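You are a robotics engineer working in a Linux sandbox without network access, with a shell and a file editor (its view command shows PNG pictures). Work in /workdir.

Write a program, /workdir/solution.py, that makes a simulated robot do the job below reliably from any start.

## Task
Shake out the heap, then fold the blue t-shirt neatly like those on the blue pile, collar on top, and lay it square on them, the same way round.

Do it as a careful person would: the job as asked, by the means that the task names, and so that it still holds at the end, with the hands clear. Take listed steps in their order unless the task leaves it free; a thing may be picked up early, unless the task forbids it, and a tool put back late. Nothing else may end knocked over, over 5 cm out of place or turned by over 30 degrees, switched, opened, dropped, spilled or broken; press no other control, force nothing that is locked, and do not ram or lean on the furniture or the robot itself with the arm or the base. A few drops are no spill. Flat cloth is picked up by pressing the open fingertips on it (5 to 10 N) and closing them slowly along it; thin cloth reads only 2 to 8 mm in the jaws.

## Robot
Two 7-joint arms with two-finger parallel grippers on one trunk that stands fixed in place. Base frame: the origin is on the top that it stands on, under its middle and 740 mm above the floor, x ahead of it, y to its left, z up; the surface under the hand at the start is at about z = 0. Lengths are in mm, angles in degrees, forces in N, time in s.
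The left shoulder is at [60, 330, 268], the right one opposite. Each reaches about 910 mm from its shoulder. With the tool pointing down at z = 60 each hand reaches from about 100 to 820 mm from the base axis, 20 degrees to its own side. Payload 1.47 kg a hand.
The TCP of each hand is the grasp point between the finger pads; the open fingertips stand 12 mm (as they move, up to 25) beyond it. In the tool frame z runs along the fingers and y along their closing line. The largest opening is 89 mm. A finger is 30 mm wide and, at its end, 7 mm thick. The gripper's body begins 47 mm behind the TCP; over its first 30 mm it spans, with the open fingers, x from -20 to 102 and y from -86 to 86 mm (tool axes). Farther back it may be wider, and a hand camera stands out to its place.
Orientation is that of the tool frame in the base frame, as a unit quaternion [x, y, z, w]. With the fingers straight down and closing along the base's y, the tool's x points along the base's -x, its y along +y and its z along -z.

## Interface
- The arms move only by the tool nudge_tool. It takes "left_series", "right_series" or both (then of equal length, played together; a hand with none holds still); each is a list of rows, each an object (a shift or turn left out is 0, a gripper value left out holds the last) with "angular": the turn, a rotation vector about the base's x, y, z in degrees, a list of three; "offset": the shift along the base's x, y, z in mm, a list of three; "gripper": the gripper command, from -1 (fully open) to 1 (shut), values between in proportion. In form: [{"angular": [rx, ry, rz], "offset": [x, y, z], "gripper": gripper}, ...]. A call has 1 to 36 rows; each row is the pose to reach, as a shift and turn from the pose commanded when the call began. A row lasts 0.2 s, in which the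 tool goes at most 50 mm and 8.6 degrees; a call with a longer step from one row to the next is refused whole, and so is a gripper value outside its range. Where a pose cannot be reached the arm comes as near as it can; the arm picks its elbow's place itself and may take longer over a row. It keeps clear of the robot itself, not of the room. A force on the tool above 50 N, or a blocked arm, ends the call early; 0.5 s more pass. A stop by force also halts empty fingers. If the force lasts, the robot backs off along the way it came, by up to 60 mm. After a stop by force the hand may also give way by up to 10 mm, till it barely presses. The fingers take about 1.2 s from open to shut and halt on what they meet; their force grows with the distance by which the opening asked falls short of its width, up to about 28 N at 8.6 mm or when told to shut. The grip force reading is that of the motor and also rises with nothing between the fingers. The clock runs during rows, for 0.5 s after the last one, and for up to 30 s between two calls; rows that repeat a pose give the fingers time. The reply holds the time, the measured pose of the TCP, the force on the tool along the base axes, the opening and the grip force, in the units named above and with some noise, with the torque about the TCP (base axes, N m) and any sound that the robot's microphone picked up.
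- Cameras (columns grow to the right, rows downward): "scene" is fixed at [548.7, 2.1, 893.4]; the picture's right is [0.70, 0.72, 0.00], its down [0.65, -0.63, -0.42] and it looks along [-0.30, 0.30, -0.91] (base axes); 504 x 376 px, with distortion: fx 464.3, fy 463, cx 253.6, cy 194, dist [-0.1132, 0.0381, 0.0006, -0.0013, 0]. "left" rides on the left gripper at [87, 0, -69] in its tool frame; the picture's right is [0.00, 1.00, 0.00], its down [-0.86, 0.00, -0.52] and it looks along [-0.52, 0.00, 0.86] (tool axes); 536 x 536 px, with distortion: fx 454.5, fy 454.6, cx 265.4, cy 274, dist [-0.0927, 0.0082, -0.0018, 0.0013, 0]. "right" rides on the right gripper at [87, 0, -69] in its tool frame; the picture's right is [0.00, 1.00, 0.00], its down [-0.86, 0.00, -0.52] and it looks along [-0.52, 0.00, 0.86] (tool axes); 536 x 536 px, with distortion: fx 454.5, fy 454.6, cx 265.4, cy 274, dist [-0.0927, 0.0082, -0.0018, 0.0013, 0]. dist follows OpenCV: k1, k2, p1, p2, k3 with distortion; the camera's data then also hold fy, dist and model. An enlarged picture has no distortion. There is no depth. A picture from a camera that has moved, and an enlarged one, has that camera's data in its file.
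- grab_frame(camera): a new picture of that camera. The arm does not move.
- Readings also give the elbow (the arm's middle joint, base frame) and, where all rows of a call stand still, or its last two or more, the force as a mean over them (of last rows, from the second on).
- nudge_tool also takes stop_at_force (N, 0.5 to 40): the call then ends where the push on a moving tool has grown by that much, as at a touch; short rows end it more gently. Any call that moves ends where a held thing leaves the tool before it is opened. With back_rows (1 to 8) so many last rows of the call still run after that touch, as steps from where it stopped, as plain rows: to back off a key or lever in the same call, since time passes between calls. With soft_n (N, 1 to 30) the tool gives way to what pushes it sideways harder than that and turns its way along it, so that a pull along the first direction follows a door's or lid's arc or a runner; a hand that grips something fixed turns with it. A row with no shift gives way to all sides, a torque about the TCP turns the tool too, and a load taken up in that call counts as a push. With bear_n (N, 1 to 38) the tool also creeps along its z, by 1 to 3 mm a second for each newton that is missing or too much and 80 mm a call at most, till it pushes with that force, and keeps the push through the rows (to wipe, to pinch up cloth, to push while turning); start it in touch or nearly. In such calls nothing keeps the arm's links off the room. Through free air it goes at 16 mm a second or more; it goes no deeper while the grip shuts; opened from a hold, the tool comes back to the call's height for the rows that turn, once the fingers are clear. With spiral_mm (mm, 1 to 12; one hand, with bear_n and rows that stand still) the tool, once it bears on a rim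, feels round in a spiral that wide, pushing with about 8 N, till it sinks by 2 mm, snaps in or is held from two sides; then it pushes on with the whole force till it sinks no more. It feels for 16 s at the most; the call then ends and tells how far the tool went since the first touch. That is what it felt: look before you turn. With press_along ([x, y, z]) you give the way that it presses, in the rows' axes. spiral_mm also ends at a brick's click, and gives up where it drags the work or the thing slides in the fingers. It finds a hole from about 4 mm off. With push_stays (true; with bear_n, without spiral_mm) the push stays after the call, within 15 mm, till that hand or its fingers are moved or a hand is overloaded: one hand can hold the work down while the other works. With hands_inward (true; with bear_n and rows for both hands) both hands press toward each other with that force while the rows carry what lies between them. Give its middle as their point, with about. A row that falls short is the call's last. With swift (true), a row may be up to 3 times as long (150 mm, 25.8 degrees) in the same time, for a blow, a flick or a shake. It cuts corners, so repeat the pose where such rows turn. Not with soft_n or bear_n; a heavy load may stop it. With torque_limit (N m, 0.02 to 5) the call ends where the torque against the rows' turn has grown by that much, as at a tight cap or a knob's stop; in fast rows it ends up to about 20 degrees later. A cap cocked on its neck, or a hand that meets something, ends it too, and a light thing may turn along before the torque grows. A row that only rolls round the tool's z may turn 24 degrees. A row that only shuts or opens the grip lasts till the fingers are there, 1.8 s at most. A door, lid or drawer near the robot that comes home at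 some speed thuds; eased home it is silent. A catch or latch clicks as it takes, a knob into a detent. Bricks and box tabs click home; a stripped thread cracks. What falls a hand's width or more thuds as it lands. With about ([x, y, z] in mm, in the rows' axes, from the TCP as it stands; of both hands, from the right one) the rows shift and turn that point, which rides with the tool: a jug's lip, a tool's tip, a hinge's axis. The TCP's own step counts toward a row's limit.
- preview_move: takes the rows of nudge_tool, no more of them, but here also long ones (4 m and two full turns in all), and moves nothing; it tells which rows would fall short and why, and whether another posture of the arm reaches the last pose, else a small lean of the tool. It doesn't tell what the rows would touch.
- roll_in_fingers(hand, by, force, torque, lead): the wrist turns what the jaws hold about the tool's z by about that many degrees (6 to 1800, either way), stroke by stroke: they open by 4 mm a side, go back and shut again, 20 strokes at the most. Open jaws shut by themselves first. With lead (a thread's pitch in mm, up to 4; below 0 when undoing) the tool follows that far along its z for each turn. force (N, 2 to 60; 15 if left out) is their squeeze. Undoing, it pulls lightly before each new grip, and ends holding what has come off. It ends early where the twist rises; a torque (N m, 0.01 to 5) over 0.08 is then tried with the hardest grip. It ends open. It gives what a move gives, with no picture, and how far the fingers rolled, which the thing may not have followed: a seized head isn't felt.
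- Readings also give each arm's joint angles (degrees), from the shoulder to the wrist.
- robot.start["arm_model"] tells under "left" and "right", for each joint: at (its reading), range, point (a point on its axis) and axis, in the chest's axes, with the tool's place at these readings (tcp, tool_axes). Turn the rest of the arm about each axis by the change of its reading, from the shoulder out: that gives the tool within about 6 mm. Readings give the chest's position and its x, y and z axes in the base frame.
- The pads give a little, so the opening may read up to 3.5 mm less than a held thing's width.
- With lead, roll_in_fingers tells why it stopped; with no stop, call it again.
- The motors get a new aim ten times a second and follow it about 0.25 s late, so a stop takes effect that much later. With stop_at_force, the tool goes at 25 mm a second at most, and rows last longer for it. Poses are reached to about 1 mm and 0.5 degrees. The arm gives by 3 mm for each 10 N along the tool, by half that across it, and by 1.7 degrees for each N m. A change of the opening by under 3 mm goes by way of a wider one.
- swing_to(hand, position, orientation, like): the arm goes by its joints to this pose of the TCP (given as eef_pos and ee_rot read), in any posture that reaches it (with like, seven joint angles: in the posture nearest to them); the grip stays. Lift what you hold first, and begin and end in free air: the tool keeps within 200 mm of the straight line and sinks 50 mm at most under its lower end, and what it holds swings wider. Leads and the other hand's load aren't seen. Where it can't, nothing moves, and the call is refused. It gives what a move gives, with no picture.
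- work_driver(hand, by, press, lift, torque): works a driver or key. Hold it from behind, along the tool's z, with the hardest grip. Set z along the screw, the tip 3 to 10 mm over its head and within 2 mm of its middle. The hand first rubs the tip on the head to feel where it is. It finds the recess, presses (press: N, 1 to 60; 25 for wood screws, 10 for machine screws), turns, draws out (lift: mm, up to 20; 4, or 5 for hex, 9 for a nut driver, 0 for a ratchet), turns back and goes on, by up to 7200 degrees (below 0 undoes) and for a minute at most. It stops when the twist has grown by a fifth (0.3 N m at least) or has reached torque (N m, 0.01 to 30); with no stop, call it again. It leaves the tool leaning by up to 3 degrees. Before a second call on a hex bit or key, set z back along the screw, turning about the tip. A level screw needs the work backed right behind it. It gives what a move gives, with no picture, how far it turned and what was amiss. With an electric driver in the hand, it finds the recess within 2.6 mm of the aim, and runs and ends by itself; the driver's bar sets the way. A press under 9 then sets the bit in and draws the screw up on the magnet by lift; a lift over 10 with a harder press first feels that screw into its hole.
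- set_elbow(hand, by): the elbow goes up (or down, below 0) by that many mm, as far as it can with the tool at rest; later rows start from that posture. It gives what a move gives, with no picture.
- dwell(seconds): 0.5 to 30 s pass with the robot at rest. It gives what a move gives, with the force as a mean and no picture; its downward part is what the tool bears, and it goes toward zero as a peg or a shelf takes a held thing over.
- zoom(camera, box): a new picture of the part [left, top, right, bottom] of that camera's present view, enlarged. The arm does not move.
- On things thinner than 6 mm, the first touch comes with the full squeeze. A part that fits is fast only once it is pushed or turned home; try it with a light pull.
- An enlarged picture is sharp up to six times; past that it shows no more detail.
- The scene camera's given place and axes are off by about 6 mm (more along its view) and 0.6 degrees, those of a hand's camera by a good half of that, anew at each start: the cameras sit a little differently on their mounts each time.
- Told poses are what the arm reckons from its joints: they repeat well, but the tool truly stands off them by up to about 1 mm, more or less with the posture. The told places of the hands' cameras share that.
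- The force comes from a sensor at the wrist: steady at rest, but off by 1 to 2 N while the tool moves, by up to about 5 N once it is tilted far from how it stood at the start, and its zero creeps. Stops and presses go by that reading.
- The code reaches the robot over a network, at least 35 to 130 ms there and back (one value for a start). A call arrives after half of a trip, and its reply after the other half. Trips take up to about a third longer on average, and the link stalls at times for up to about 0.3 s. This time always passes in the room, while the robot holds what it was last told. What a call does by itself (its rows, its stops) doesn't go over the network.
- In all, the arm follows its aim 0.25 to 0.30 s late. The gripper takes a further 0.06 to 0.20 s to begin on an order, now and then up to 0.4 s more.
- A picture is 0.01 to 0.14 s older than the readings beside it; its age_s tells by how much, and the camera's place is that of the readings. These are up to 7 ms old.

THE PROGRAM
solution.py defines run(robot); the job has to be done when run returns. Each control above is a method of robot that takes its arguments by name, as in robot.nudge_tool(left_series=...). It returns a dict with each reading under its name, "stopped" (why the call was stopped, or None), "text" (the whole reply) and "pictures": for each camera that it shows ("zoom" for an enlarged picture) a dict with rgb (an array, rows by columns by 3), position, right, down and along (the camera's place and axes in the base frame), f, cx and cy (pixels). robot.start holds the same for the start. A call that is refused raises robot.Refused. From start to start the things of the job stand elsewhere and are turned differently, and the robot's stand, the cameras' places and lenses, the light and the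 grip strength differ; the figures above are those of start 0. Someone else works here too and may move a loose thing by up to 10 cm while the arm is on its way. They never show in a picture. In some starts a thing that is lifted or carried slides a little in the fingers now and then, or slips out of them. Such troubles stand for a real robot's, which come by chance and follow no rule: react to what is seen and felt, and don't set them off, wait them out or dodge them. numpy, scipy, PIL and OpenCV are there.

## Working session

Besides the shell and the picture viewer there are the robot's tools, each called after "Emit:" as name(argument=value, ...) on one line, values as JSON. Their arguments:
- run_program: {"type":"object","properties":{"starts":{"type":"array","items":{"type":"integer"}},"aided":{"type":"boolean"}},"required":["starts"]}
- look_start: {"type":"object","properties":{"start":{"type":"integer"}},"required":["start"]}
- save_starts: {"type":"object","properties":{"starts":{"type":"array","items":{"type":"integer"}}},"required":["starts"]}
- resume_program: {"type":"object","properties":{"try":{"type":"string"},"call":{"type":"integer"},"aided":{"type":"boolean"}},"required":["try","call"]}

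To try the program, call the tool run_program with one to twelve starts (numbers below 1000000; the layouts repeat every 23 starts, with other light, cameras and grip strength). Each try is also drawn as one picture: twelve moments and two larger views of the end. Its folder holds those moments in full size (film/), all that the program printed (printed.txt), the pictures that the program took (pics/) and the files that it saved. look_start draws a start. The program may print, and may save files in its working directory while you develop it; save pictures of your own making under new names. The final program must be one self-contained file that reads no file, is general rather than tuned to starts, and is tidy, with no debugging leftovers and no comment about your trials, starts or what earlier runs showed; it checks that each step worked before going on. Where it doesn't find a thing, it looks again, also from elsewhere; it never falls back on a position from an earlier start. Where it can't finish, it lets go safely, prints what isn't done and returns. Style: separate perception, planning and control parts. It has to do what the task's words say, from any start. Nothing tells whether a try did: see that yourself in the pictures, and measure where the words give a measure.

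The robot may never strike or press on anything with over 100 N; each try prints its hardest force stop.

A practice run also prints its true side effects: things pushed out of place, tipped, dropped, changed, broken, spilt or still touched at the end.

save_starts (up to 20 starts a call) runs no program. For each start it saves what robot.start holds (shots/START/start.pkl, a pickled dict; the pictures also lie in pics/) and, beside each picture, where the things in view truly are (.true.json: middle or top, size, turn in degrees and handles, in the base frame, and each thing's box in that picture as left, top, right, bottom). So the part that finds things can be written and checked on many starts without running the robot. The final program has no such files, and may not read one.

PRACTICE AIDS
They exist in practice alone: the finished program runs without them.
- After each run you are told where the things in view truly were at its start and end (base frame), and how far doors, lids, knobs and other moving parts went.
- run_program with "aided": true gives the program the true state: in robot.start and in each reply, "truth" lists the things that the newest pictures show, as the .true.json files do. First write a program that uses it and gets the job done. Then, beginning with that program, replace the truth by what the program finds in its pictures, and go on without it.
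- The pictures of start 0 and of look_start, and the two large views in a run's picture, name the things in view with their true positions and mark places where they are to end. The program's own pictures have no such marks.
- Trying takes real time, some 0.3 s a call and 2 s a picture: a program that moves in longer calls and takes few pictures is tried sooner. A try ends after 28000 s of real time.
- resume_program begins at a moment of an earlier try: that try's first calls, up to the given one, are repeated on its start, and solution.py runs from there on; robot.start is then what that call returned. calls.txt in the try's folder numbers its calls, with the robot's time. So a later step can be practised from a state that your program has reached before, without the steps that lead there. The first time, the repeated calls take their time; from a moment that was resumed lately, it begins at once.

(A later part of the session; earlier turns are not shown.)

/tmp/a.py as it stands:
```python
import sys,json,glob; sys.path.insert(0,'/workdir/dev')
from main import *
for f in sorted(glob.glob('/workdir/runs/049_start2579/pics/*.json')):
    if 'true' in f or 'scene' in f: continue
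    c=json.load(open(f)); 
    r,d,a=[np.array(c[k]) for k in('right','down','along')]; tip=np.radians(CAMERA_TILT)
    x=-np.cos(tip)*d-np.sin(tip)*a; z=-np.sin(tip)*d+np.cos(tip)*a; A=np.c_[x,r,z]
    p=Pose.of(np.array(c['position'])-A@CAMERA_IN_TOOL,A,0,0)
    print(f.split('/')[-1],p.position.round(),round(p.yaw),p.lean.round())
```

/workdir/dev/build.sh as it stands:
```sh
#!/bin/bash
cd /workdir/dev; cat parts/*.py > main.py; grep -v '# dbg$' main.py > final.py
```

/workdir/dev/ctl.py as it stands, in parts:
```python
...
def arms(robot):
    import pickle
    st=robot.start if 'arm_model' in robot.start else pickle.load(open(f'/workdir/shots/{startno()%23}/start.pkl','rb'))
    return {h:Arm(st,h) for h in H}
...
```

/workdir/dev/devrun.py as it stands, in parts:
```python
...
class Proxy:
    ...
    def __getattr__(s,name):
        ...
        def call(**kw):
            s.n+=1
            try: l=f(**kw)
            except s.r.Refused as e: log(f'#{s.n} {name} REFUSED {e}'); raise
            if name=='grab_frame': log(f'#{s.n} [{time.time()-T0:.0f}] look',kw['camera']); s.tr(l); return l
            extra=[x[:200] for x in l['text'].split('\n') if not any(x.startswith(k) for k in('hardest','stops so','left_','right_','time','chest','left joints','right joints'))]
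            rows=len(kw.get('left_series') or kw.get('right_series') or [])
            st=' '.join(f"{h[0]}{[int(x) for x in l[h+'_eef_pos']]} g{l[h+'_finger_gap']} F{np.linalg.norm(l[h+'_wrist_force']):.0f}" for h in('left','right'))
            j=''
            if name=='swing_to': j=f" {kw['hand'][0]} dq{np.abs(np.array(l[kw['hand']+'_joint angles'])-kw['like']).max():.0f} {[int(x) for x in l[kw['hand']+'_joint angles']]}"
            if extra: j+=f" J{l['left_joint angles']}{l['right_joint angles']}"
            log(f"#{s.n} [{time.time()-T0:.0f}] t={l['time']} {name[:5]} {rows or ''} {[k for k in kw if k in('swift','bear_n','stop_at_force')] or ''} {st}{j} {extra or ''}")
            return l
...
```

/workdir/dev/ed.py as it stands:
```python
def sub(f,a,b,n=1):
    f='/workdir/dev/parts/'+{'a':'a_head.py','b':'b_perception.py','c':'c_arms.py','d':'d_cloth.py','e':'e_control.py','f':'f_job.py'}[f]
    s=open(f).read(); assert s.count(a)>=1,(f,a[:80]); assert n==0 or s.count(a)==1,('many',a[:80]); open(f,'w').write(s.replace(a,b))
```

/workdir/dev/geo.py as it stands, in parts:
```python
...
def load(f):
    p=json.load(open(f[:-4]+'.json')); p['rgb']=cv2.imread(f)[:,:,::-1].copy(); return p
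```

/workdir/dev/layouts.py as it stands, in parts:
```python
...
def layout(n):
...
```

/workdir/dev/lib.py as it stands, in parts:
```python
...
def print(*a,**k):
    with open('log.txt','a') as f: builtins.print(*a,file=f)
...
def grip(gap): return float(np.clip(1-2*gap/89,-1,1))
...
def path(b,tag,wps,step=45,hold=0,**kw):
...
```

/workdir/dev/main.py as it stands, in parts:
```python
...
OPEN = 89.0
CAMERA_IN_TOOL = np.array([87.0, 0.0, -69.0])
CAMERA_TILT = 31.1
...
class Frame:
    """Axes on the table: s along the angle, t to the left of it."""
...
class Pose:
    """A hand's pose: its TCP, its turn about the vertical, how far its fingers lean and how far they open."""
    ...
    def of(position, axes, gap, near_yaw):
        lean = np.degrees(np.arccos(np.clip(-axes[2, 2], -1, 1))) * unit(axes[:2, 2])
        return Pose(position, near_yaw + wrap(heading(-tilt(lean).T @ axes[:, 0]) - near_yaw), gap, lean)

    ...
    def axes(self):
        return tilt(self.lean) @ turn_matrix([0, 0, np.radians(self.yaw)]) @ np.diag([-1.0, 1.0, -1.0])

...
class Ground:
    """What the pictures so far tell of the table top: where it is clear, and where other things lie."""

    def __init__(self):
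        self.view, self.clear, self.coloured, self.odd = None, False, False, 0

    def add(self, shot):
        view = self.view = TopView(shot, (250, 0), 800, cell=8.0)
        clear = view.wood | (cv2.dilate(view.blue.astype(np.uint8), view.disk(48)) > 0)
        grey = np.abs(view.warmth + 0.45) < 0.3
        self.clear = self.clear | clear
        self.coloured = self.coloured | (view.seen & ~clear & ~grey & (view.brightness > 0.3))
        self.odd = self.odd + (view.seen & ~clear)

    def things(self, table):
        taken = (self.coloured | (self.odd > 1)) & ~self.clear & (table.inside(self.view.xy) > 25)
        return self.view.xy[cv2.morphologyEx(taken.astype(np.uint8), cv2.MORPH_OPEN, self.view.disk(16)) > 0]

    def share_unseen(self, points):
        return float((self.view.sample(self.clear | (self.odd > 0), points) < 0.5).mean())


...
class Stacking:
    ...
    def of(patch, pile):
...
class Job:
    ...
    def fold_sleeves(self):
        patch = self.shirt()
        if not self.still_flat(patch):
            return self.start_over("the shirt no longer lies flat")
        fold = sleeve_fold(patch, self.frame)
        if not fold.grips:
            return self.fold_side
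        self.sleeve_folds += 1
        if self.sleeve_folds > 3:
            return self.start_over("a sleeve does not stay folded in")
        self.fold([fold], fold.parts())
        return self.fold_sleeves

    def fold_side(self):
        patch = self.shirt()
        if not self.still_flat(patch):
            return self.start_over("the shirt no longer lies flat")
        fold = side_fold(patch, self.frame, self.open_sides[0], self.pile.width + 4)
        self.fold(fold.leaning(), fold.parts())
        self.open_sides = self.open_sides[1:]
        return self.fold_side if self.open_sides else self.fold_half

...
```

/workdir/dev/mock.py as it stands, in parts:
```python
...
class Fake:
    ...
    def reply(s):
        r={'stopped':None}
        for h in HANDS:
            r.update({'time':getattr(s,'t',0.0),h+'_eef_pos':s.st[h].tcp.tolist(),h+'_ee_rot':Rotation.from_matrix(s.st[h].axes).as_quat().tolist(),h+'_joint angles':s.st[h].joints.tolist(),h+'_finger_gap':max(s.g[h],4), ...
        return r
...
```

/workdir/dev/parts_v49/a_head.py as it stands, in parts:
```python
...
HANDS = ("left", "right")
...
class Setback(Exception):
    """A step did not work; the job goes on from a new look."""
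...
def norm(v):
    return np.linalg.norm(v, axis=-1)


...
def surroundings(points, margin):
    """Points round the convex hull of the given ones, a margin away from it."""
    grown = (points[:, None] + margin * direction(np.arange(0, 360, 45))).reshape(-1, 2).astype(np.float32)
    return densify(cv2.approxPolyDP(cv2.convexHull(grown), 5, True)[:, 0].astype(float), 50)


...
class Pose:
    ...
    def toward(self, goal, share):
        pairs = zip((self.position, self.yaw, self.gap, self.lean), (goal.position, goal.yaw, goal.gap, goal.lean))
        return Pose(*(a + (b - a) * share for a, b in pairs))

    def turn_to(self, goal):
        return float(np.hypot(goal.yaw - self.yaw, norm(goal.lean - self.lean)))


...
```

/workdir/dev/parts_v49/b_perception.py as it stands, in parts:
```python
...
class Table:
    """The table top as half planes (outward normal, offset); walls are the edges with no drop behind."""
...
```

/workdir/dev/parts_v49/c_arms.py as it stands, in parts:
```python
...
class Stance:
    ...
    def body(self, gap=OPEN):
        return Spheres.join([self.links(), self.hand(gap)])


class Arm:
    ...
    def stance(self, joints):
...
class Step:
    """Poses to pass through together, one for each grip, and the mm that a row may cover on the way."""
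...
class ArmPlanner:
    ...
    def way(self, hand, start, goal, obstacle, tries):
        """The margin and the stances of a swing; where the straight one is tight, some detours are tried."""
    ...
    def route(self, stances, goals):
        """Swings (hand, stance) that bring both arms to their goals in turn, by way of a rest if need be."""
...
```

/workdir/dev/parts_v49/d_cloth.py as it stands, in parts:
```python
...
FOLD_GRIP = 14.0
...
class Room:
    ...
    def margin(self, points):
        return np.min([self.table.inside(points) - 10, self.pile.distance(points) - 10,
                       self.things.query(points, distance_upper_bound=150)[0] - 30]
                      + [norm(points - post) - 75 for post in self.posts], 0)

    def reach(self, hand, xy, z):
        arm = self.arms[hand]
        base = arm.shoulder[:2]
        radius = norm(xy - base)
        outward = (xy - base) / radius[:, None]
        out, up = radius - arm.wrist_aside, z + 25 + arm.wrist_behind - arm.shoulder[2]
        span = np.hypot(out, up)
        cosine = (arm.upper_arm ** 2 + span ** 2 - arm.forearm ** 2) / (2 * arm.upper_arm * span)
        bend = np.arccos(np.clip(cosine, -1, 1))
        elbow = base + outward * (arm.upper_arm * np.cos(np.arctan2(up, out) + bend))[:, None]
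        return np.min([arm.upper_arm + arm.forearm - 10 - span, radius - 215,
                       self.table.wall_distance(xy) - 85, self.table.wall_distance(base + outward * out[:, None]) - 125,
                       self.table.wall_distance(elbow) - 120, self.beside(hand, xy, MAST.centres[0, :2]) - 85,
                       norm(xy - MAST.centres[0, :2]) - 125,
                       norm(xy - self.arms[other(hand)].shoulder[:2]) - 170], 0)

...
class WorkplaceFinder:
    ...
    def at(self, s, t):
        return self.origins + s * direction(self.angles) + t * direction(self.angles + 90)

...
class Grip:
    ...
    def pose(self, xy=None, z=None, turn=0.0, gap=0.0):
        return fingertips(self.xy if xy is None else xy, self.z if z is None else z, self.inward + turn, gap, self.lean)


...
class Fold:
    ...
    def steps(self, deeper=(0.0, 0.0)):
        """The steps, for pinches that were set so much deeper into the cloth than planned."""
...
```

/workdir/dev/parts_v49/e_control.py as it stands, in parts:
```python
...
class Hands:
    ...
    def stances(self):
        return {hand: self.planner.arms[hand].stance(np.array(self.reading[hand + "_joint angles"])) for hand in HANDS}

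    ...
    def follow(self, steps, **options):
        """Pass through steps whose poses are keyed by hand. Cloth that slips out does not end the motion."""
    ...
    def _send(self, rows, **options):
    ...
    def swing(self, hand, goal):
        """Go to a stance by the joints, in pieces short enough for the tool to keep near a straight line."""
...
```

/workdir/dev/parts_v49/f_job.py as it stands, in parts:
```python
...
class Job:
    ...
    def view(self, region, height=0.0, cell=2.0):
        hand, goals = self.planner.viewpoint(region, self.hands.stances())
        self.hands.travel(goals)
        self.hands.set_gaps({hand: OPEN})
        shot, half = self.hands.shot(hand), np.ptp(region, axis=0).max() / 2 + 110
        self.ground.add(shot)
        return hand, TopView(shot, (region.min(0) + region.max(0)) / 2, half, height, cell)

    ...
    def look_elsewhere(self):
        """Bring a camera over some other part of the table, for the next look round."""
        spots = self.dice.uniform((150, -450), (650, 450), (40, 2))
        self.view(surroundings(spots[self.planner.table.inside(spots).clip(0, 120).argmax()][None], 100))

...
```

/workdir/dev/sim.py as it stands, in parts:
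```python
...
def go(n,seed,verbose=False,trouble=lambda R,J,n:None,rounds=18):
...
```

```bash
cd /workdir; python3 /tmp/a.py | sed -n 50,70p; ls runs/049_start2579/film; sed -n 125,215p runs/049_start2579/calls.txt | tr '\n' ';'
```

```text
212_left.json [395. -42. 476.] 100 [  5. -31.]
219_left.json [372. -50. 476.] 129 [ 20. -24.]
225_left.json [395. -39. 475.] 100 [  5. -31.]
232_left.json [390. -42. 476.] 99 [  5. -31.]
238_left.json [392. -40. 476.] 100 [  5. -30.]
245_left.json [372. -50. 476.] 129 [ 20. -24.]
251_left.json [395. -40. 476.] 100 [  5. -31.]
258_left.json [390. -41. 475.] 99 [  5. -31.]
264_left.json [392. -41. 476.] 99 [  5. -31.]
271_left.json [372. -50. 476.] 129 [ 20. -24.]
277_left.json [395. -39. 476.] 100 [  5. -31.]
284_left.json [372. -50. 476.] 129 [ 20. -24.]
290_left.json [395. -40. 476.] 100 [  5. -31.]
297_left.json [372. -49. 476.] 129 [ 20. -24.]
303_left.json [396. -39. 475.] 100 [  5. -31.]
310_left.json [392. -41. 476.] 100 [  5. -31.]
316_left.json [390. -42. 476.] 99 [  5. -31.]
323_left.json [391. -42. 476.] 100 [  5. -31.]
329_left.json [391. -41. 476.] 100 [  5. -31.]
00_0s.png
01_20s.png
02_51s.png
03_80s.png
04_103s.png
05_133s.png
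06_181s.png
07_228s.png
08_314s.png
09_397s.png
10_514s.png
11_633s.png
125 239.0 s grab_frame;126 271.4 s nudge_tool;127 273.4 s swing_to;128 275.2 s swing_to;129 275.4 s grab_frame;130 275.5 s grab_frame;131 276.9 s nudge_tool;132 279.4 s nudge_tool;133 283.1 s nudge_tool;134 284.9 s nudge_tool;135 288.7 s nudge_tool;136 292.4 s nudge_tool;137 293.2 s nudge_tool;138 294.7 s nudge_tool;139 296.1 s nudge_tool;140 296.2 s grab_frame;141 296.3 s grab_frame;142 296.4 s grab_frame;143 299.6 s swing_to;144 299.7 s grab_frame;145 302.6 s swing_to;146 302.7 s grab_frame;147 305.9 s swing_to;148 306.0 s grab_frame;149 309.1 s swing_to;150 309.2 s grab_frame;151 314.1 s swing_to;152 316.0 s nudge_tool;153 316.1 s grab_frame;154 318.2 s swing_to;155 319.6 s swing_to;156 319.7 s grab_frame;157 322.5 s nudge_tool;158 325.5 s swing_to;159 327.9 s swing_to;160 328.0 s grab_frame;161 328.1 s grab_frame;162 329.9 s nudge_tool;163 332.3 s nudge_tool;164 336.4 s nudge_tool;165 339.2 s nudge_tool;166 341.8 s nudge_tool;167 344.7 s swing_to;168 346.3 s swing_to;169 348.7 s nudge_tool;170 348.8 s grab_frame;171 356.0 s nudge_tool;172 359.0 s nudge_tool;173 362.1 s swing_to;174 363.8 s nudge_tool;175 363.9 s grab_frame;176 370.4 s nudge_tool;177 373.2 s nudge_tool;178 375.5 s swing_to;179 377.2 s nudge_tool;180 377.3 s grab_frame;181 383.5 s nudge_tool;182 386.4 s nudge_tool;183 389.6 s swing_to;184 391.2 s nudge_tool;185 391.3 s grab_frame;186 397.2 s nudge_tool;187 399.9 s nudge_tool;188 403.1 s swing_to;189 404.7 s nudge_tool;190 404.8 s grab_frame;191 410.4 s nudge_tool;192 413.2 s nudge_tool;193 416.3 s swing_to;194 417.9 s nudge_tool;195 418.0 s grab_frame;196 425.4 s nudge_tool;197 428.2 s nudge_tool;198 430.6 s swing_to;199 432.2 s nudge_tool;200 432.3 s grab_frame;201 439.1 s nudge_tool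;202 442.1 s nudge_tool;203 445.2 s swing_to;204 447.1 s nudge_tool;205 447.2 s grab_frame;206 454.3 s nudge_tool;207 457.2 s nudge_tool;208 460.3 s swing_to;209 461.9 s nudge_tool;210 462.0 s grab_frame;211 468.9 s nudge_tool;212 471.9 s nudge_tool;213 475.0 s swing_to;214 476.6 s nudge_tool;215 476.7 s grab_frame;
```

View /workdir/runs/049_start2579/film.png

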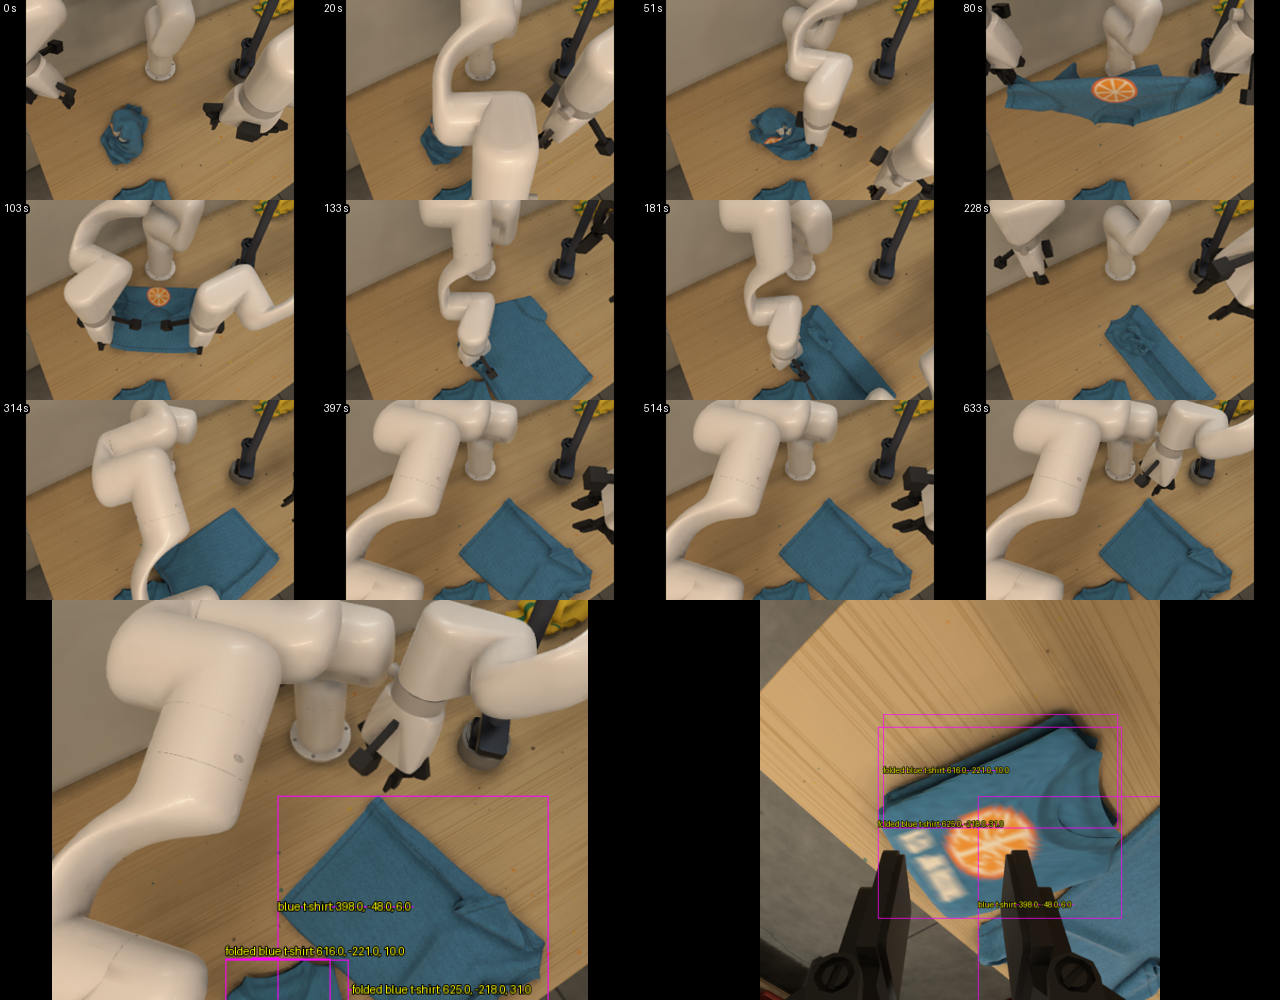

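```bash
cd /workdir/dev; cat layouts.py | head -30; cat > /tmp/b.py <<'E'
import sys; sys.path.insert(0,'/workdir/dev')
from layouts import *
st,pl,pile,heap=layout(3)
L=pl.arms['left'].stance(np.array([61.5,16.7,16.1,112.4,-24.1,40.5,56.6])); R=pl.arms['right'].stance(np.array([-27.8,-15.8,25.8,146.9,18.1,63.1,22.8]))
print(L.tcp,R.tcp)
for dz in (0,-26,-33,-60):
    a,b=L.body(49),R.body(49); a.centres[:,2]+=dz
    g=norm(a.centres[:,None]-b.centres)-a.radii[:,None]-b.radii
    idx=np.dstack(np.unravel_index(np.argsort(g.ravel())[:4],g.shape))[0]
    print(dz,[(int(i),int(j),round(g[i,j])) for i,j in idx])
print(a.centres.round()[10:],b.centres.round()[10:])
E
python3 /tmp/b.py
```

```text
import sys,glob,time,json,pickle; sys.path.insert(0,'/workdir/dev')
from main import *
def layout(n):
    st=pickle.load(open(f'/workdir/shots/{n}/start.pkl','rb')); tr=[]
    for f in glob.glob(f'/workdir/shots/{n}/pics/*.true.json'): tr+=json.load(open(f))['things']
    top=[t for t in tr if t['name'].startswith('folded') and t['centre'][2]>25][0]; heap=[t for t in tr if t['name']=='blue t-shirt'][0]
    a=top['yaw']-90; c=np.array(top['centre'][:2]); pile=Box(Frame(c-108*direction(a),a),216,178,42)
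    if n==3: E=[(44,468),(-136,336),(134,576),(-47,846)]; W=[1]
    elif n==5: E=[(0,750),(180,48),(90,756),(-90,714)]; W=[0]
    else: E=[(45,c@direction(45)+200),(-135,600),(135,246),(-45,550)]; W=[3]
    E=[(direction(a),o) for a,o in E]
    pl=ArmPlanner(st); pl.table=Table(E,[E[i] for i in W])
    return st,pl,pile,heap
def aw(p): return np.round([p@direction(45),550-p@direction(-45)]).astype(int).tolist()
if __name__=='__main__':
    for n in range(23):
        st,pl,pile,heap=layout(n); t=time.time(); W=WorkplaceFinder(Room(pl,pile,np.zeros((0,2)))); a=W.for_shaking(); b=W.for_folding()
        print(n,round(time.time()-t,1),'sep',round(norm(np.array(st['left_eef_pos'])-st['right_eef_pos'])),'pile',aw(pile.centre),'|',' | '.join(f"{aw(w.frame.origin) if n not in(3,5) else w.frame.origin.round()} {wrap(w.frame.angle):.0f} m{w.margin:.0f}" for w in a+b))
[ 222.40648482 -222.77532913  158.90866814] [ 357.50452561 -302.67287295  132.76982919]
0 [(10, 7, 40), (10, 3, 54), (13, 1, 55), (15, 12, 58)]
-26 [(13, 1, 52), (10, 3, 53), (10, 7, 56), (15, 12, 56)]
-33 [(13, 1, 51), (10, 3, 53), (15, 12, 56), (15, 13, 60)]
-60 [(13, 1, 53), (15, 13, 55), (10, 3, 57), (15, 12, 60)]
[[ 166. -180.  328.]
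 [ 182. -193.  261.]
 [ 199. -205.  194.]
 [ 192. -237.  151.]
 [ 227. -189.  151.]
 [ 266. -255.  194.]
 [ 222. -223.   99.]] [[ 413. -345.  362.]
 [ 397. -333.  295.]
 [ 381. -320.  228.]
 [ 352. -336.  185.]
 [ 388. -289.  185.]
 [ 436. -362.  181.]
 [ 358. -303.  133.]]
```

```bash
cd /workdir; cat > /tmp/a2.py <<'E'
import sys,json,glob; sys.path.insert(0,'/workdir/dev')
from main import *
def P(f):
    c=json.load(open(f)); r,d,a=[np.array(c[k]) for k in('right','down','along')]; tip=np.radians(CAMERA_TILT)
    x=-np.cos(tip)*d-np.sin(tip)*a; z=-np.sin(tip)*d+np.cos(tip)*a; A=np.c_[x,r,z]
    return Pose.of(np.array(c['position'])-A@CAMERA_IN_TOOL,A,0,0)
for d in sorted(glob.glob('/workdir/runs/04[789]_*')):
    fs=[f for f in sorted(glob.glob(d+'/pics/*.json')) if 'true' not in f and 'scene' not in f]
    for a,b in zip(fs,fs[1:]):
        if int(b.split('/')[-1][:3])-int(a.split('/')[-1][:3])==1 and int(b.split('/')[-1][:3])>20:
            p,q=P(a),P(b); v=q.position-p.position
            if norm(v)<200 and norm(p.lean)>8: print(d[-13:],int(d[-4:])%23,a.split('/')[-1],p.position.round(),q.position.round(),round(norm(p.lean)),'inward',p.axes[:,0]@v>0,q.axes[:,0]@v<0)
E
python3 /tmp/a2.py
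```

```text
047_start2518 11 118_left.json [320. 272. 168.] [210. 167. 168.] 11 inward False True
047_start2519 12 109_left.json [290. 235. 169.] [190. 119. 169.] 11 inward False True
047_start2520 13 114_left.json [304. 263. 168.] [196. 155. 169.] 11 inward False True
047_start2521 14 110_left.json [295. 244. 167.] [191. 132. 169.] 11 inward False True
047_start2522 15 116_left.json [324. 250. 168.] [217. 139. 169.] 11 inward False True
047_start2523 16 110_left.json [313. 263. 169.] [206. 152. 169.] 11 inward False True
047_start2524 17 127_left.json [297. 252. 168.] [192. 141. 168.] 11 inward False True
047_start2524 17 165_left.json [462. 589. 376.] [463. 589. 376.] 31 inward True False
047_start2525 18 115_left.json [318. 261. 168.] [210. 154. 168.] 11 inward False True
047_start2526 19 111_left.json [322. 258. 168.] [207. 156. 169.] 11 inward False True
047_start2527 20 127_left.json [308. 213. 168.] [195. 111. 169.] 11 inward False True
047_start2528 21 109_left.json [304. 271. 168.] [196. 163. 168.] 11 inward False True
047_start2529 22 111_left.json [304. 237. 168.] [194. 130. 168.] 11 inward False True
048_start2534 4 116_left.json [309. 268. 168.] [200. 160. 168.] 11 inward False True
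048_start2535 5 128_left.json [320. 268. 167.] [203. 170. 169.] 11 inward False True
048_start2536 6 111_left.json [298. 249. 168.] [192. 139. 167.] 11 inward False True
048_start2537 7 101_left.json [332. 259. 165.] [217. 167. 168.] 11 inward False True
048_start2538 8 115_left.json [293. 233. 167.] [191. 120. 168.] 11 inward False True
048_start2538 8 153_left.json [254. 416. 376.] [255. 416. 376.] 31 inward False True
048_start2539 9 111_left.json [290. 250. 167.] [187. 136. 168.] 11 inward False True
048_start2540 10 116_left.json [314. 262. 168.] [206. 155. 168.] 11 inward False True
048_start2541 11 116_left.json [290. 254. 167.] [190. 138. 168.] 11 inward False True
048_start2541 11 157_left.json [379. 498. 376.] [380. 498. 376.] 31 inward True False
048_start2542 12 124_left.json [282. 213. 167.] [173. 106. 168.] 11 inward False True
048_start2544 14 109_left.json [310. 261. 168.] [198. 155. 168.] 11 inward False True
048_start2544 14 237_left.json [296. 259. 167.] [194. 158. 168.] 17 inward False True
048_start2545 15 208_left.json [296. 274. 168.] [195. 161. 167.] 11 inward False True
048_start2556 3 126_left.json [ 234. -204.  166.] [ 364. -291.  167.] 17 inward True False
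049_start2570 17 136_left.json [301. 254. 167.] [197. 142. 168.] 11 inward False True
049_start2571 18 114_left.json [292. 249. 168.] [184. 140. 167.] 11 inward False True
049_start2572 19 114_left.json [305. 252. 168.] [201. 139. 168.] 11 inward False True
049_start2573 20 115_left.json [307. 241. 167.] [201. 131. 168.] 11 inward False True
049_start2573 20 339_left.json [319. 253. 168.] [215. 144. 169.] 11 inward False True
049_start2574 21 119_left.json [333. 260. 168.] [216. 159. 167.] 11 inward False True
049_start2575 22 122_left.json [338. 246. 168.] [220. 147. 168.] 11 inward False True
049_start2576 0 102_left.json [316. 261. 167.] [206. 153. 168.] 11 inward False True
049_start2577 1 114_left.json [291. 263. 167.] [189. 151. 168.] 11 inward False True
049_start2578 2 114_left.json [314. 264. 168.] [202. 158. 168.] 11 inward False True
049_start2579 3 125_left.json [ 223. -222.  169.] [ 358. -304.  168.] 17 inward True False
049_start2579 3 138_left.json [ 221. -219.  170.] [ 349. -302.  167.] 16 inward True False
049_start2579 3 150_left.json [ 224. -223.  169.] [ 357. -304.  168.] 17 inward True False
049_start2580 4 117_left.json [300. 254. 167.] [192. 145. 168.] 11 inward False True
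049_start2581 5 111_left.json [302.  96. 376.] [403. -39. 377.] 31 inward True True
```

```bash
cd /workdir/dev; cat ed.py; python3 layouts.py > /tmp/lay_old.txt &
cat > /tmp/x.py <<'E'
from ed import sub
sub('e', '''    def follow(self, steps, **options):
        """Pass through steps whose poses are keyed by hand. Cloth that slips out does not end the motion."""
        for swift, group in itertools.groupby(steps, lambda step: step.swift):
            group = list(group)
            poses, rows = {hand: self.pose(hand, pose.yaw) for hand, pose in group[0].poses.items()}, []
            for step in group:
                n = max([step.least_rows] + [int(np.ceil(max(norm(goal.position - poses[hand].position) / step.pace,
                                                             poses[hand].turn_to(goal) / 8.0)))
                                             for hand, goal in step.poses.items()])
                rows += [{hand: poses[hand].toward(goal, (i + 1) / n) for hand, goal in step.poses.items()}
                         for i in range(n)]
                poses = step.poses
            for first in range(0, len(rows), 36):
                self._send(rows[first:first + 36], **options, **({"swift": True} if swift else {}))
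                if self.reading["stopped"] and "stop_at_force" in options:
                    return
                if self.reading["stopped"]:
                    raise Setback(self.reading["stopped"])
                for hand, goal in rows[first:first + 36][-1].items():
                    if norm(goal.position - self.pose(hand).position) > 14:
                        raise Setback(f"the {hand} hand fell short of its goal")
''', '''    def follow(self, steps, may_retry=True, **options):
        """Pass through steps whose poses are keyed by hand. Cloth that slips out does not end the motion.

        Two arms that are close together may hinder each other in long rows; the rest is then tried in short ones.
        """
        for swift, group in itertools.groupby(steps, lambda step: step.swift):
            rows = self._rows(list(group))
            for batch in (rows[first:first + 36] for first in range(0, len(rows), 36)):
                self._send(batch, **options, **({"swift": True} if swift else {}))
                if self.reading["stopped"] and "stop_at_force" not in options:
                    raise Setback(self.reading["stopped"])
                misses = np.array([[norm(goal.position - self.pose(hand).position) for hand, goal in row.items()]
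                                   for row in batch])
                if not self.reading["stopped"] and misses[-1].max() > 14:
                    if not may_retry or len(batch[0]) == 1:
                        hand = list(batch[0])[misses[-1].argmax()]
                        self.planner.barred[hand].append(self.stances()[hand].joints)
                        raise Setback(f"the {hand} hand fell short of its goal")
                    self.follow([Step(row, pace=7.0) for row in batch[misses.sum(1).argmin():]], False, **options)
                if self.reading["stopped"]:
                    return

    def _rows(self, steps):
        poses, rows = {hand: self.pose(hand, pose.yaw) for hand, pose in steps[0].poses.items()}, []
        for step in steps:
            needed = [max(norm(goal.position - poses[hand].position) / step.pace, poses[hand].turn_to(goal) / 8.0)
                      for hand, goal in step.poses.items()]
            n = max(step.least_rows, int(np.ceil(max(needed))))
            rows += [{hand: poses[hand].toward(goal, (i + 1) / n) for hand, goal in step.poses.items()}
                     for i in range(n)]
            poses = step.poses
        return rows
''')
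sub('e', '''        for hand, goal in self.planner.route(stances, goals):
            self.swing(hand, goal)
''', '''        for hand, goal in self.planner.route(stances, goals):
            try:
                self.swing(hand, goal)
            except Setback:
                self.planner.barred[hand].append(goal.joints)
                raise
''')
sub('c', '''    """Rehearses motions on the arm models. A margin is the mm to spare at the tightest spot."""
''', '''    """Rehearses motions on the arm models. A margin is the mm to spare at the tightest spot.

    Joint angles at which a motion has just failed are barred, so that the next plan goes another way.
    """
''')
sub('c', '''        self.table, self.pile = Table([], []), None
''', '''        self.table, self.pile = Table([], []), None
        self.barred = {hand: [] for hand in HANDS}
''')
sub('c', '''        """The room from joint limits, full stretch, walls, the pile, the mast and the arm's own base."""
        arm, wrist = self.arms[hand], stance.points[4]
        spare_angle = np.minimum(stance.joints - arm.limits[:, 0], arm.limits[:, 1] - stance.joints).min()
''', '''        """The room from joint limits, barred angles, full stretch, walls, the pile, the mast and the arm's base."""
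        arm, wrist = self.arms[hand], stance.points[4]
        spare_angle = min([np.minimum(stance.joints - arm.limits[:, 0], arm.limits[:, 1] - stance.joints).min()]
                          + [np.abs(stance.joints - joints).max() - 13 for joints in self.barred[hand]])
''')
sub('f', '''                stage, setbacks = stage(), 0
''', '''                stage, setbacks = stage(), 0
                self.planner.barred = {hand: [] for hand in HANDS}
''')
sub('f', '''        self.survey_shots, self.areas_flung = [], []
''', '''        self.survey_shots, self.looked_at, self.areas_flung = [], [], []
''')
sub('f', '''            self.look_elsewhere()
            raise Setback("the pile is not in sight")
''', '''            self.look_elsewhere(patches)
            raise Setback("the pile is not in sight")
''')
sub('f', '''    def look_elsewhere(self):
        """Bring a camera over some other part of the table, for the next look round."""
        spots = self.dice.uniform((150, -450), (650, 450), (40, 2))
        self.view(surroundings(spots[self.planner.table.inside(spots).clip(0, 120).argmax()][None], 100))
''', '''    def look_elsewhere(self, patches=()):
        """For the next look round, bring a camera over cloth that was seen only in part, or over a new place."""
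        spots = self.dice.uniform((0, -600), (700, 600), (80, 2))
        inside = self.planner.table.inside(spots)
        spots = [p.centre for p in patches if not p.whole] + list(spots[inside >= min(100.0, inside.max())])
        known = np.array([p.centre for p in patches if p.whole] + self.looked_at + [np.zeros(2)])
        self.looked_at.append(max(spots, key=lambda spot: min(150.0, norm(known - spot).min())))
        self.view(surroundings(self.looked_at[-1][None], 160))
''')
sub('d', '''- FOLD_GRIP - 3
''', '''- FOLD_GRIP
''')
sub('d', '''max(now, end - 25), 0), pile.height + 45, turn),), 25.0),
            Step((self.grip.pose(pile.frame.at(end, 0), pile.height + 20, turn),), 15.0)]''', '''max(now, end - 10), 0), pile.height + 47, turn),), 25.0),
            Step((self.grip.pose(pile.frame.at(end, 0), pile.height + 24, turn),), 15.0)]''')
E
wait; PYTHONPATH=. python3 /tmp/x.py; sed -i 's/shoulder\[:2\]) - 170\], 0)/shoulder[:2]) - 200], 0)/' parts/d_cloth.py; ./build.sh; python3 layouts.py > /tmp/lay_new.txt; paste -d'\n' /tmp/lay_old.txt /tmp/lay_new.txt | cut -d'|' -f1,2,3,4,5 | sed 's/sep.*pile//' | head -24
```

```text
def sub(f,a,b,n=1):
    f='/workdir/dev/parts/'+{'a':'a_head.py','b':'b_perception.py','c':'c_arms.py','d':'d_cloth.py','e':'e_control.py','f':'f_job.py'}[f]
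    s=open(f).read(); assert s.count(a)>=1,(f,a[:80]); assert n==0 or s.count(a)==1,('many',a[:80]); open(f,'w').write(s.replace(a,b))
0 2.0  [535, 651] | [367, 601] -38 m30 | [368, 118] 158 m-6 | [325, 560] -45 m7
0 2.0  [535, 651] | [367, 601] -38 m30 | [368, 118] 158 m-6 | [283, 546] -45 m11
1 2.3  [588, 630] | [367, 573] -38 m26 | [396, 118] 158 m17 | [325, 560] -45 m14
1 2.2  [588, 630] | [367, 573] -38 m26 | [396, 118] 158 m17 | [297, 560] -45 m9
2 2.3  [633, 612] | [339, 573] -38 m25 | [410, 132] 158 m9 | [325, 560] -45 m14
2 2.4  [633, 612] | [339, 573] -38 m25 | [410, 132] 158 m9 | [297, 560] -45 m9
3 1.8  [288, -44] | [ 586. -195.] -158 m16 | [  94. -405.] 22 m-2 | [ 245. -277.] 52 m-23
3 2.2  [288, -44] | [ 595. -202.] -165 m11 | [  94. -385.] 22 m-7 | [ 263. -237.] 45 m-31
4 2.5  [666, 628] | [367, 601] -38 m30 | [507, 188] 165 m22 | [325, 560] -45 m14
4 2.5  [666, 628] | [367, 601] -38 m30 | [507, 188] 165 m22 | [297, 560] -45 m9
5 3.6  [466, 855] | [ 119. -329.] 8 m61 | [ 615. -122.] -165 m31 | [223. 237.] -45 m14
5 3.7  [466, 855] | [ 119. -329.] 8 m61 | [ 615. -122.] -165 m31 | [223. 197.] -45 m3
6 2.7  [596, 638] | [381, 587] -38 m25 | [396, 118] 158 m15 | [325, 560] -45 m14
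6 2.6  [596, 638] | [381, 587] -38 m25 | [396, 118] 158 m15 | [297, 560] -45 m9
7 2.3  [545, 636] | [381, 587] -38 m25 | [368, 118] 158 m-6 | [311, 546] -45 m8
7 2.3  [545, 636] | [381, 587] -38 m25 | [368, 118] 158 m-6 | [283, 546] -45 m11
8 1.9  [509, 650] | [396, 603] -45 m23 | [311, 546] -45 m9
8 1.8  [509, 650] | [396, 603] -45 m23 | [283, 546] -45 m11
9 2.1  [600, 628] | [367, 573] -38 m26 | [396, 118] 158 m14 | [325, 560] -45 m14
9 2.2  [600, 628] | [367, 573] -38 m26 | [396, 118] 158 m14 | [297, 560] -45 m9
10 2.2  [578, 624] | [367, 573] -38 m26 | [396, 118] 158 m-0 | [325, 560] -45 m8
10 1.8  [578, 624] | [367, 573] -38 m26 | [396, 118] 158 m-0 | [283, 546] -45 m11
11 2.4  [659, 624] | [353, 587] -38 m34 | [507, 188] 165 m16 | [325, 560] -45 m14
11 1.9  [659, 624] | [353, 587] -38 m34 | [507, 188] 165 m16 | [297, 560] -45 m9
```

```bash
cd /workdir/dev; sed -i 's/shoulder\[:2\]) - 200\], 0)/shoulder[:2]) - 170], 0)/' parts/d_cloth.py; cat > /tmp/x.py <<'E'
from ed import sub
sub('c', '''        """The room from joint limits, barred angles, full stretch, walls, the pile, the mast and the arm's base."""
        arm, wrist = self.arms[hand], stance.points[4]
        spare_angle = min([np.minimum(stance.joints - arm.limits[:, 0], arm.limits[:, 1] - stance.joints).min()]
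                          + [np.abs(stance.joints - joints).max() - 13 for joints in self.barred[hand]])
''','''        """The room from joint limits, full stretch, walls, the pile, the mast and the arm's own base."""
        arm, wrist = self.arms[hand], stance.points[4]
        spare_angle = np.minimum(stance.joints - arm.limits[:, 0], arm.limits[:, 1] - stance.joints).min()
''')
sub('c', '''    def rehearse(self, hand, poses):
''', '''    def goal_margin(self, hand, stance, gap=OPEN):
        """The margin of a stance to work or rest in, which has to keep off barred angles too."""
        return min([self.margin(hand, stance, gap)]
                   + [4 * (np.abs(stance.joints - joints).max() - 18) for joints in self.barred[hand]])

    def rehearse(self, hand, poses):
''')
sub('c', 'margin = min(margin, self.margin(hand, stance, pose.gap), np.inf', 'margin = min(margin, self.goal_margin(hand, stance, pose.gap), np.inf')
sub('c', 'if self.margin(hand, place) > 10]', 'if self.goal_margin(hand, place) > 10]')
sub('c', 'if stance is None or self.margin(hand, stance) < 15:', 'if stance is None or self.goal_margin(hand, stance) < 15:')
E
PYTHONPATH=. python3 /tmp/x.py; ./build.sh; diff <(cat parts_v49/*.py) main.py | head -150; awk 'length>120' final.py
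cat > /tmp/t.py <<'E'
import sys; sys.path.insert(0,'/workdir/dev')
from sim import *
import sim
mode=sys.argv[1]
def trouble(R,J,name):
    if mode=='short' and name=='fold_half' and not hasattr(R,'on'):
        R.on=R.nudge_tool; R.cnt=0
        def nt(**k):
            if len(k.get('left_series',[]))>1 and 'right_series' in k and R.stage=='fold_half':
                o=np.array([r['offset'] for r in k['left_series']]); big=np.r_[norm(o[:1]),norm(np.diff(o,axis=0))]>20
                if big.any():
                    i=int(np.argmax(big)); R.cnt+=1; R.out.append('short')
                    k['left_series']=k['left_series'][:i]+[k['left_series'][i-1] if i else dict(offset=[0,0,0],gripper=k['left_series'][0]['gripper'])]; k['right_series']=k['right_series'][:i+1]
            return R.on(**k)
        R.nudge_tool=nt
    if mode=='swing' and name=='fold_side' and not hasattr(R,'os'):
        R.os=R.swing_to; R.bad=[]
        def sw(**k):
            if k['position'][2]<180 and (not R.bad or np.abs(np.array(k['like'])-R.bad[0]).max()<17):
                R.bad.append(np.array(k['like'])); return R.reply()
            return R.os(**k)
        R.swing_to=sw
    if mode=='hide' and not hasattr(R,'og'):
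        R.og=R.grab_frame
        def gf(camera):
            r=R.og(camera); p=r['pictures'][camera]
            if camera=='scene' or not J.looked_at:
                pile=R.pile; R.pile=replace(pile,frame=Frame(np.array([1200.,900]),0)); r=R.og(camera); R.pile=pile
            return r
        R.grab_frame=gf
R,J=go(int(sys.argv[2]),1,False,trouble); print([x.round() for x in J.looked_at])
E
(python3 /tmp/t.py short 3 & python3 /tmp/t.py swing 3 & python3 /tmp/t.py hide 5 & python3 /tmp/t.py swing 7 &  python3 /tmp/t.py hide 9 & wait); nproc
```

```text
654c654,657
<     """Rehearses motions on the arm models. A margin is the mm to spare at the tightest spot."""
---
>     """Rehearses motions on the arm models. A margin is the mm to spare at the tightest spot.
> 
>     Joint angles at which a motion has just failed are barred, so that the next plan goes another way.
>     """
661a665
>         self.barred = {hand: [] for hand in HANDS}
690a695,699
>     def goal_margin(self, hand, stance, gap=OPEN):
>         """The margin of a stance to work or rest in, which has to keep off barred angles too."""
>         return min([self.margin(hand, stance, gap)]
>                    + [4 * (np.abs(stance.joints - joints).max() - 18) for joints in self.barred[hand]])
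> 
701c710
<                 margin = min(margin, self.margin(hand, stance, pose.gap), np.inf if miss < 3 else -miss)
---
>                 margin = min(margin, self.goal_margin(hand, stance, pose.gap), np.inf if miss < 3 else -miss)
767c776
<         places = [place for place in places if self.margin(hand, place) > 10]
---
>         places = [place for place in places if self.goal_margin(hand, place) > 10]
866c875
<             if stance is None or self.margin(hand, stance) < 15:
---
>             if stance is None or self.goal_margin(hand, stance) < 15:
1256c1265
<         end = 0.75 * pile.length + 0.25 * self.bundle.length - FOLD_GRIP - 3
---
>         end = 0.75 * pile.length + 0.25 * self.bundle.length - FOLD_GRIP
1262,1263c1271,1272
<             Step((self.grip.pose(pile.frame.at(max(now, end - 25), 0), pile.height + 45, turn),), 25.0),
<             Step((self.grip.pose(pile.frame.at(end, 0), pile.height + 20, turn),), 15.0)]
---
>             Step((self.grip.pose(pile.frame.at(max(now, end - 10), 0), pile.height + 47, turn),), 25.0),
>             Step((self.grip.pose(pile.frame.at(end, 0), pile.height + 24, turn),), 15.0)]
1324,1325c1333,1337
<     def follow(self, steps, **options):
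<         """Pass through steps whose poses are keyed by hand. Cloth that slips out does not end the motion."""
---
>     def follow(self, steps, may_retry=True, **options):
>         """Pass through steps whose poses are keyed by hand. Cloth that slips out does not end the motion.
> 
>         Two arms that are close together may hinder each other in long rows; the rest is then tried in short ones.
>         """
1327,1340c1339,1342
<             group = list(group)
<             poses, rows = {hand: self.pose(hand, pose.yaw) for hand, pose in group[0].poses.items()}, []
<             for step in group:
<                 n = max([step.least_rows] + [int(np.ceil(max(norm(goal.position - poses[hand].position) / step.pace,
<                                                              poses[hand].turn_to(goal) / 8.0)))
<                                              for hand, goal in step.poses.items()])
<                 rows += [{hand: poses[hand].toward(goal, (i + 1) / n) for hand, goal in step.poses.items()}
<                          for i in range(n)]
<                 poses = step.poses
<             for first in range(0, len(rows), 36):
<                 self._send(rows[first:first + 36], **options, **({"swift": True} if swift else {}))
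<                 if self.reading["stopped"] and "stop_at_force" in options:
<                     return
<                 if self.reading["stopped"]:
---
>             rows = self._rows(list(group))
>             for batch in (rows[first:first + 36] for first in range(0, len(rows), 36)):
>                 self._send(batch, **options, **({"swift": True} if swift else {}))
>                 if self.reading["stopped"] and "stop_at_force" not in options:
1342,1343c1344,1349
<                 for hand, goal in rows[first:first + 36][-1].items():
<                     if norm(goal.position - self.pose(hand).position) > 14:
---
>                 misses = np.array([[norm(goal.position - self.pose(hand).position) for hand, goal in row.items()]
>                                    for row in batch])
>                 if not self.reading["stopped"] and misses[-1].max() > 14:
>                     if not may_retry or len(batch[0]) == 1:
>                         hand = list(batch[0])[misses[-1].argmax()]
>                         self.planner.barred[hand].append(self.stances()[hand].joints)
1344a1351,1364
>                     self.follow([Step(row, pace=7.0) for row in batch[misses.sum(1).argmin():]], False, **options)
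>                 if self.reading["stopped"]:
>                     return
> 
>     def _rows(self, steps):
>         poses, rows = {hand: self.pose(hand, pose.yaw) for hand, pose in steps[0].poses.items()}, []
>         for step in steps:
>             needed = [max(norm(goal.position - poses[hand].position) / step.pace, poses[hand].turn_to(goal) / 8.0)
>                       for hand, goal in step.poses.items()]
>             n = max(step.least_rows, int(np.ceil(max(needed))))
>             rows += [{hand: poses[hand].toward(goal, (i + 1) / n) for hand, goal in step.poses.items()}
>                      for i in range(n)]
>             poses = step.poses
>         return rows
1408c1428,1432
<             self.swing(hand, goal)
---
>             try:
>                 self.swing(hand, goal)
>             except Setback:
>                 self.planner.barred[hand].append(goal.joints)
>                 raise
1475c1499
<         self.survey_shots, self.areas_flung = [], []
---
>         self.survey_shots, self.looked_at, self.areas_flung = [], [], []
1487a1512
>                 self.planner.barred = {hand: [] for hand in HANDS}
1551c1576
<             self.look_elsewhere()
---
>             self.look_elsewhere(patches)
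1558,1561c1583,1590
<     def look_elsewhere(self):
<         """Bring a camera over some other part of the table, for the next look round."""
<         spots = self.dice.uniform((150, -450), (650, 450), (40, 2))
<         self.view(surroundings(spots[self.planner.table.inside(spots).clip(0, 120).argmax()][None], 100))
---
>     def look_elsewhere(self, patches=()):
>         """For the next look round, bring a camera over cloth that was seen only in part, or over a new place."""
>         spots = self.dice.uniform((0, -600), (700, 600), (80, 2))
>         inside = self.planner.table.inside(spots)
>         spots = [p.centre for p in patches if not p.whole] + list(spots[inside >= min(100.0, inside.max())])
>         known = np.array([p.centre for p in patches if p.whole] + self.looked_at + [np.zeros(2)])
>         self.looked_at.append(max(spots, key=lambda spot: min(150.0, norm(known - spot).min())))
>         self.view(surroundings(self.looked_at[-1][None], 160))
L7 s1 None 58s t216 min9 survey spread SHAKEd spread [none] FLING spread OVER spread FLING spread sleeves sleeves side <Setback: the left arm did not finish its swing> side side half transfer inspect
[]
L3 s1 None 76s t225 min-13 survey spread [none] spread SHAKEd spread FLING spread sleeves sleeves side [none] side half short short short transfer inspect
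[]
L3 s1 None 81s t203 min-12 survey spread [none] spread SHAKEd spread FLING spread sleeves sleeves side [none] <Setback: the left arm did not finish its swing> side [none] side half transfer inspect
[]
L5 s1 None 84s t261 min6 survey <Setback: the pile is not in sight> survey spread [none] spread SHAKEd spread [none] FLING spread OVER spread FLING spread sleeves sleeves side side half transfer inspect
[array([ 446., -276.])]
L9 s1 None 85s t238 min6 survey <Setback: the pile is not in sight> survey spread SHAKEd spread [none] FLING spread OVER spread FLING spread sleeves sleeves side side half transfer inspect
[array([  29., -580.])]
2
```

```bash
cd /workdir; cp -r dev/parts dev/parts_v51; cp dev/final.py solution.py; python3 -c "import solution; print('ok')"
```

```text
ok
```

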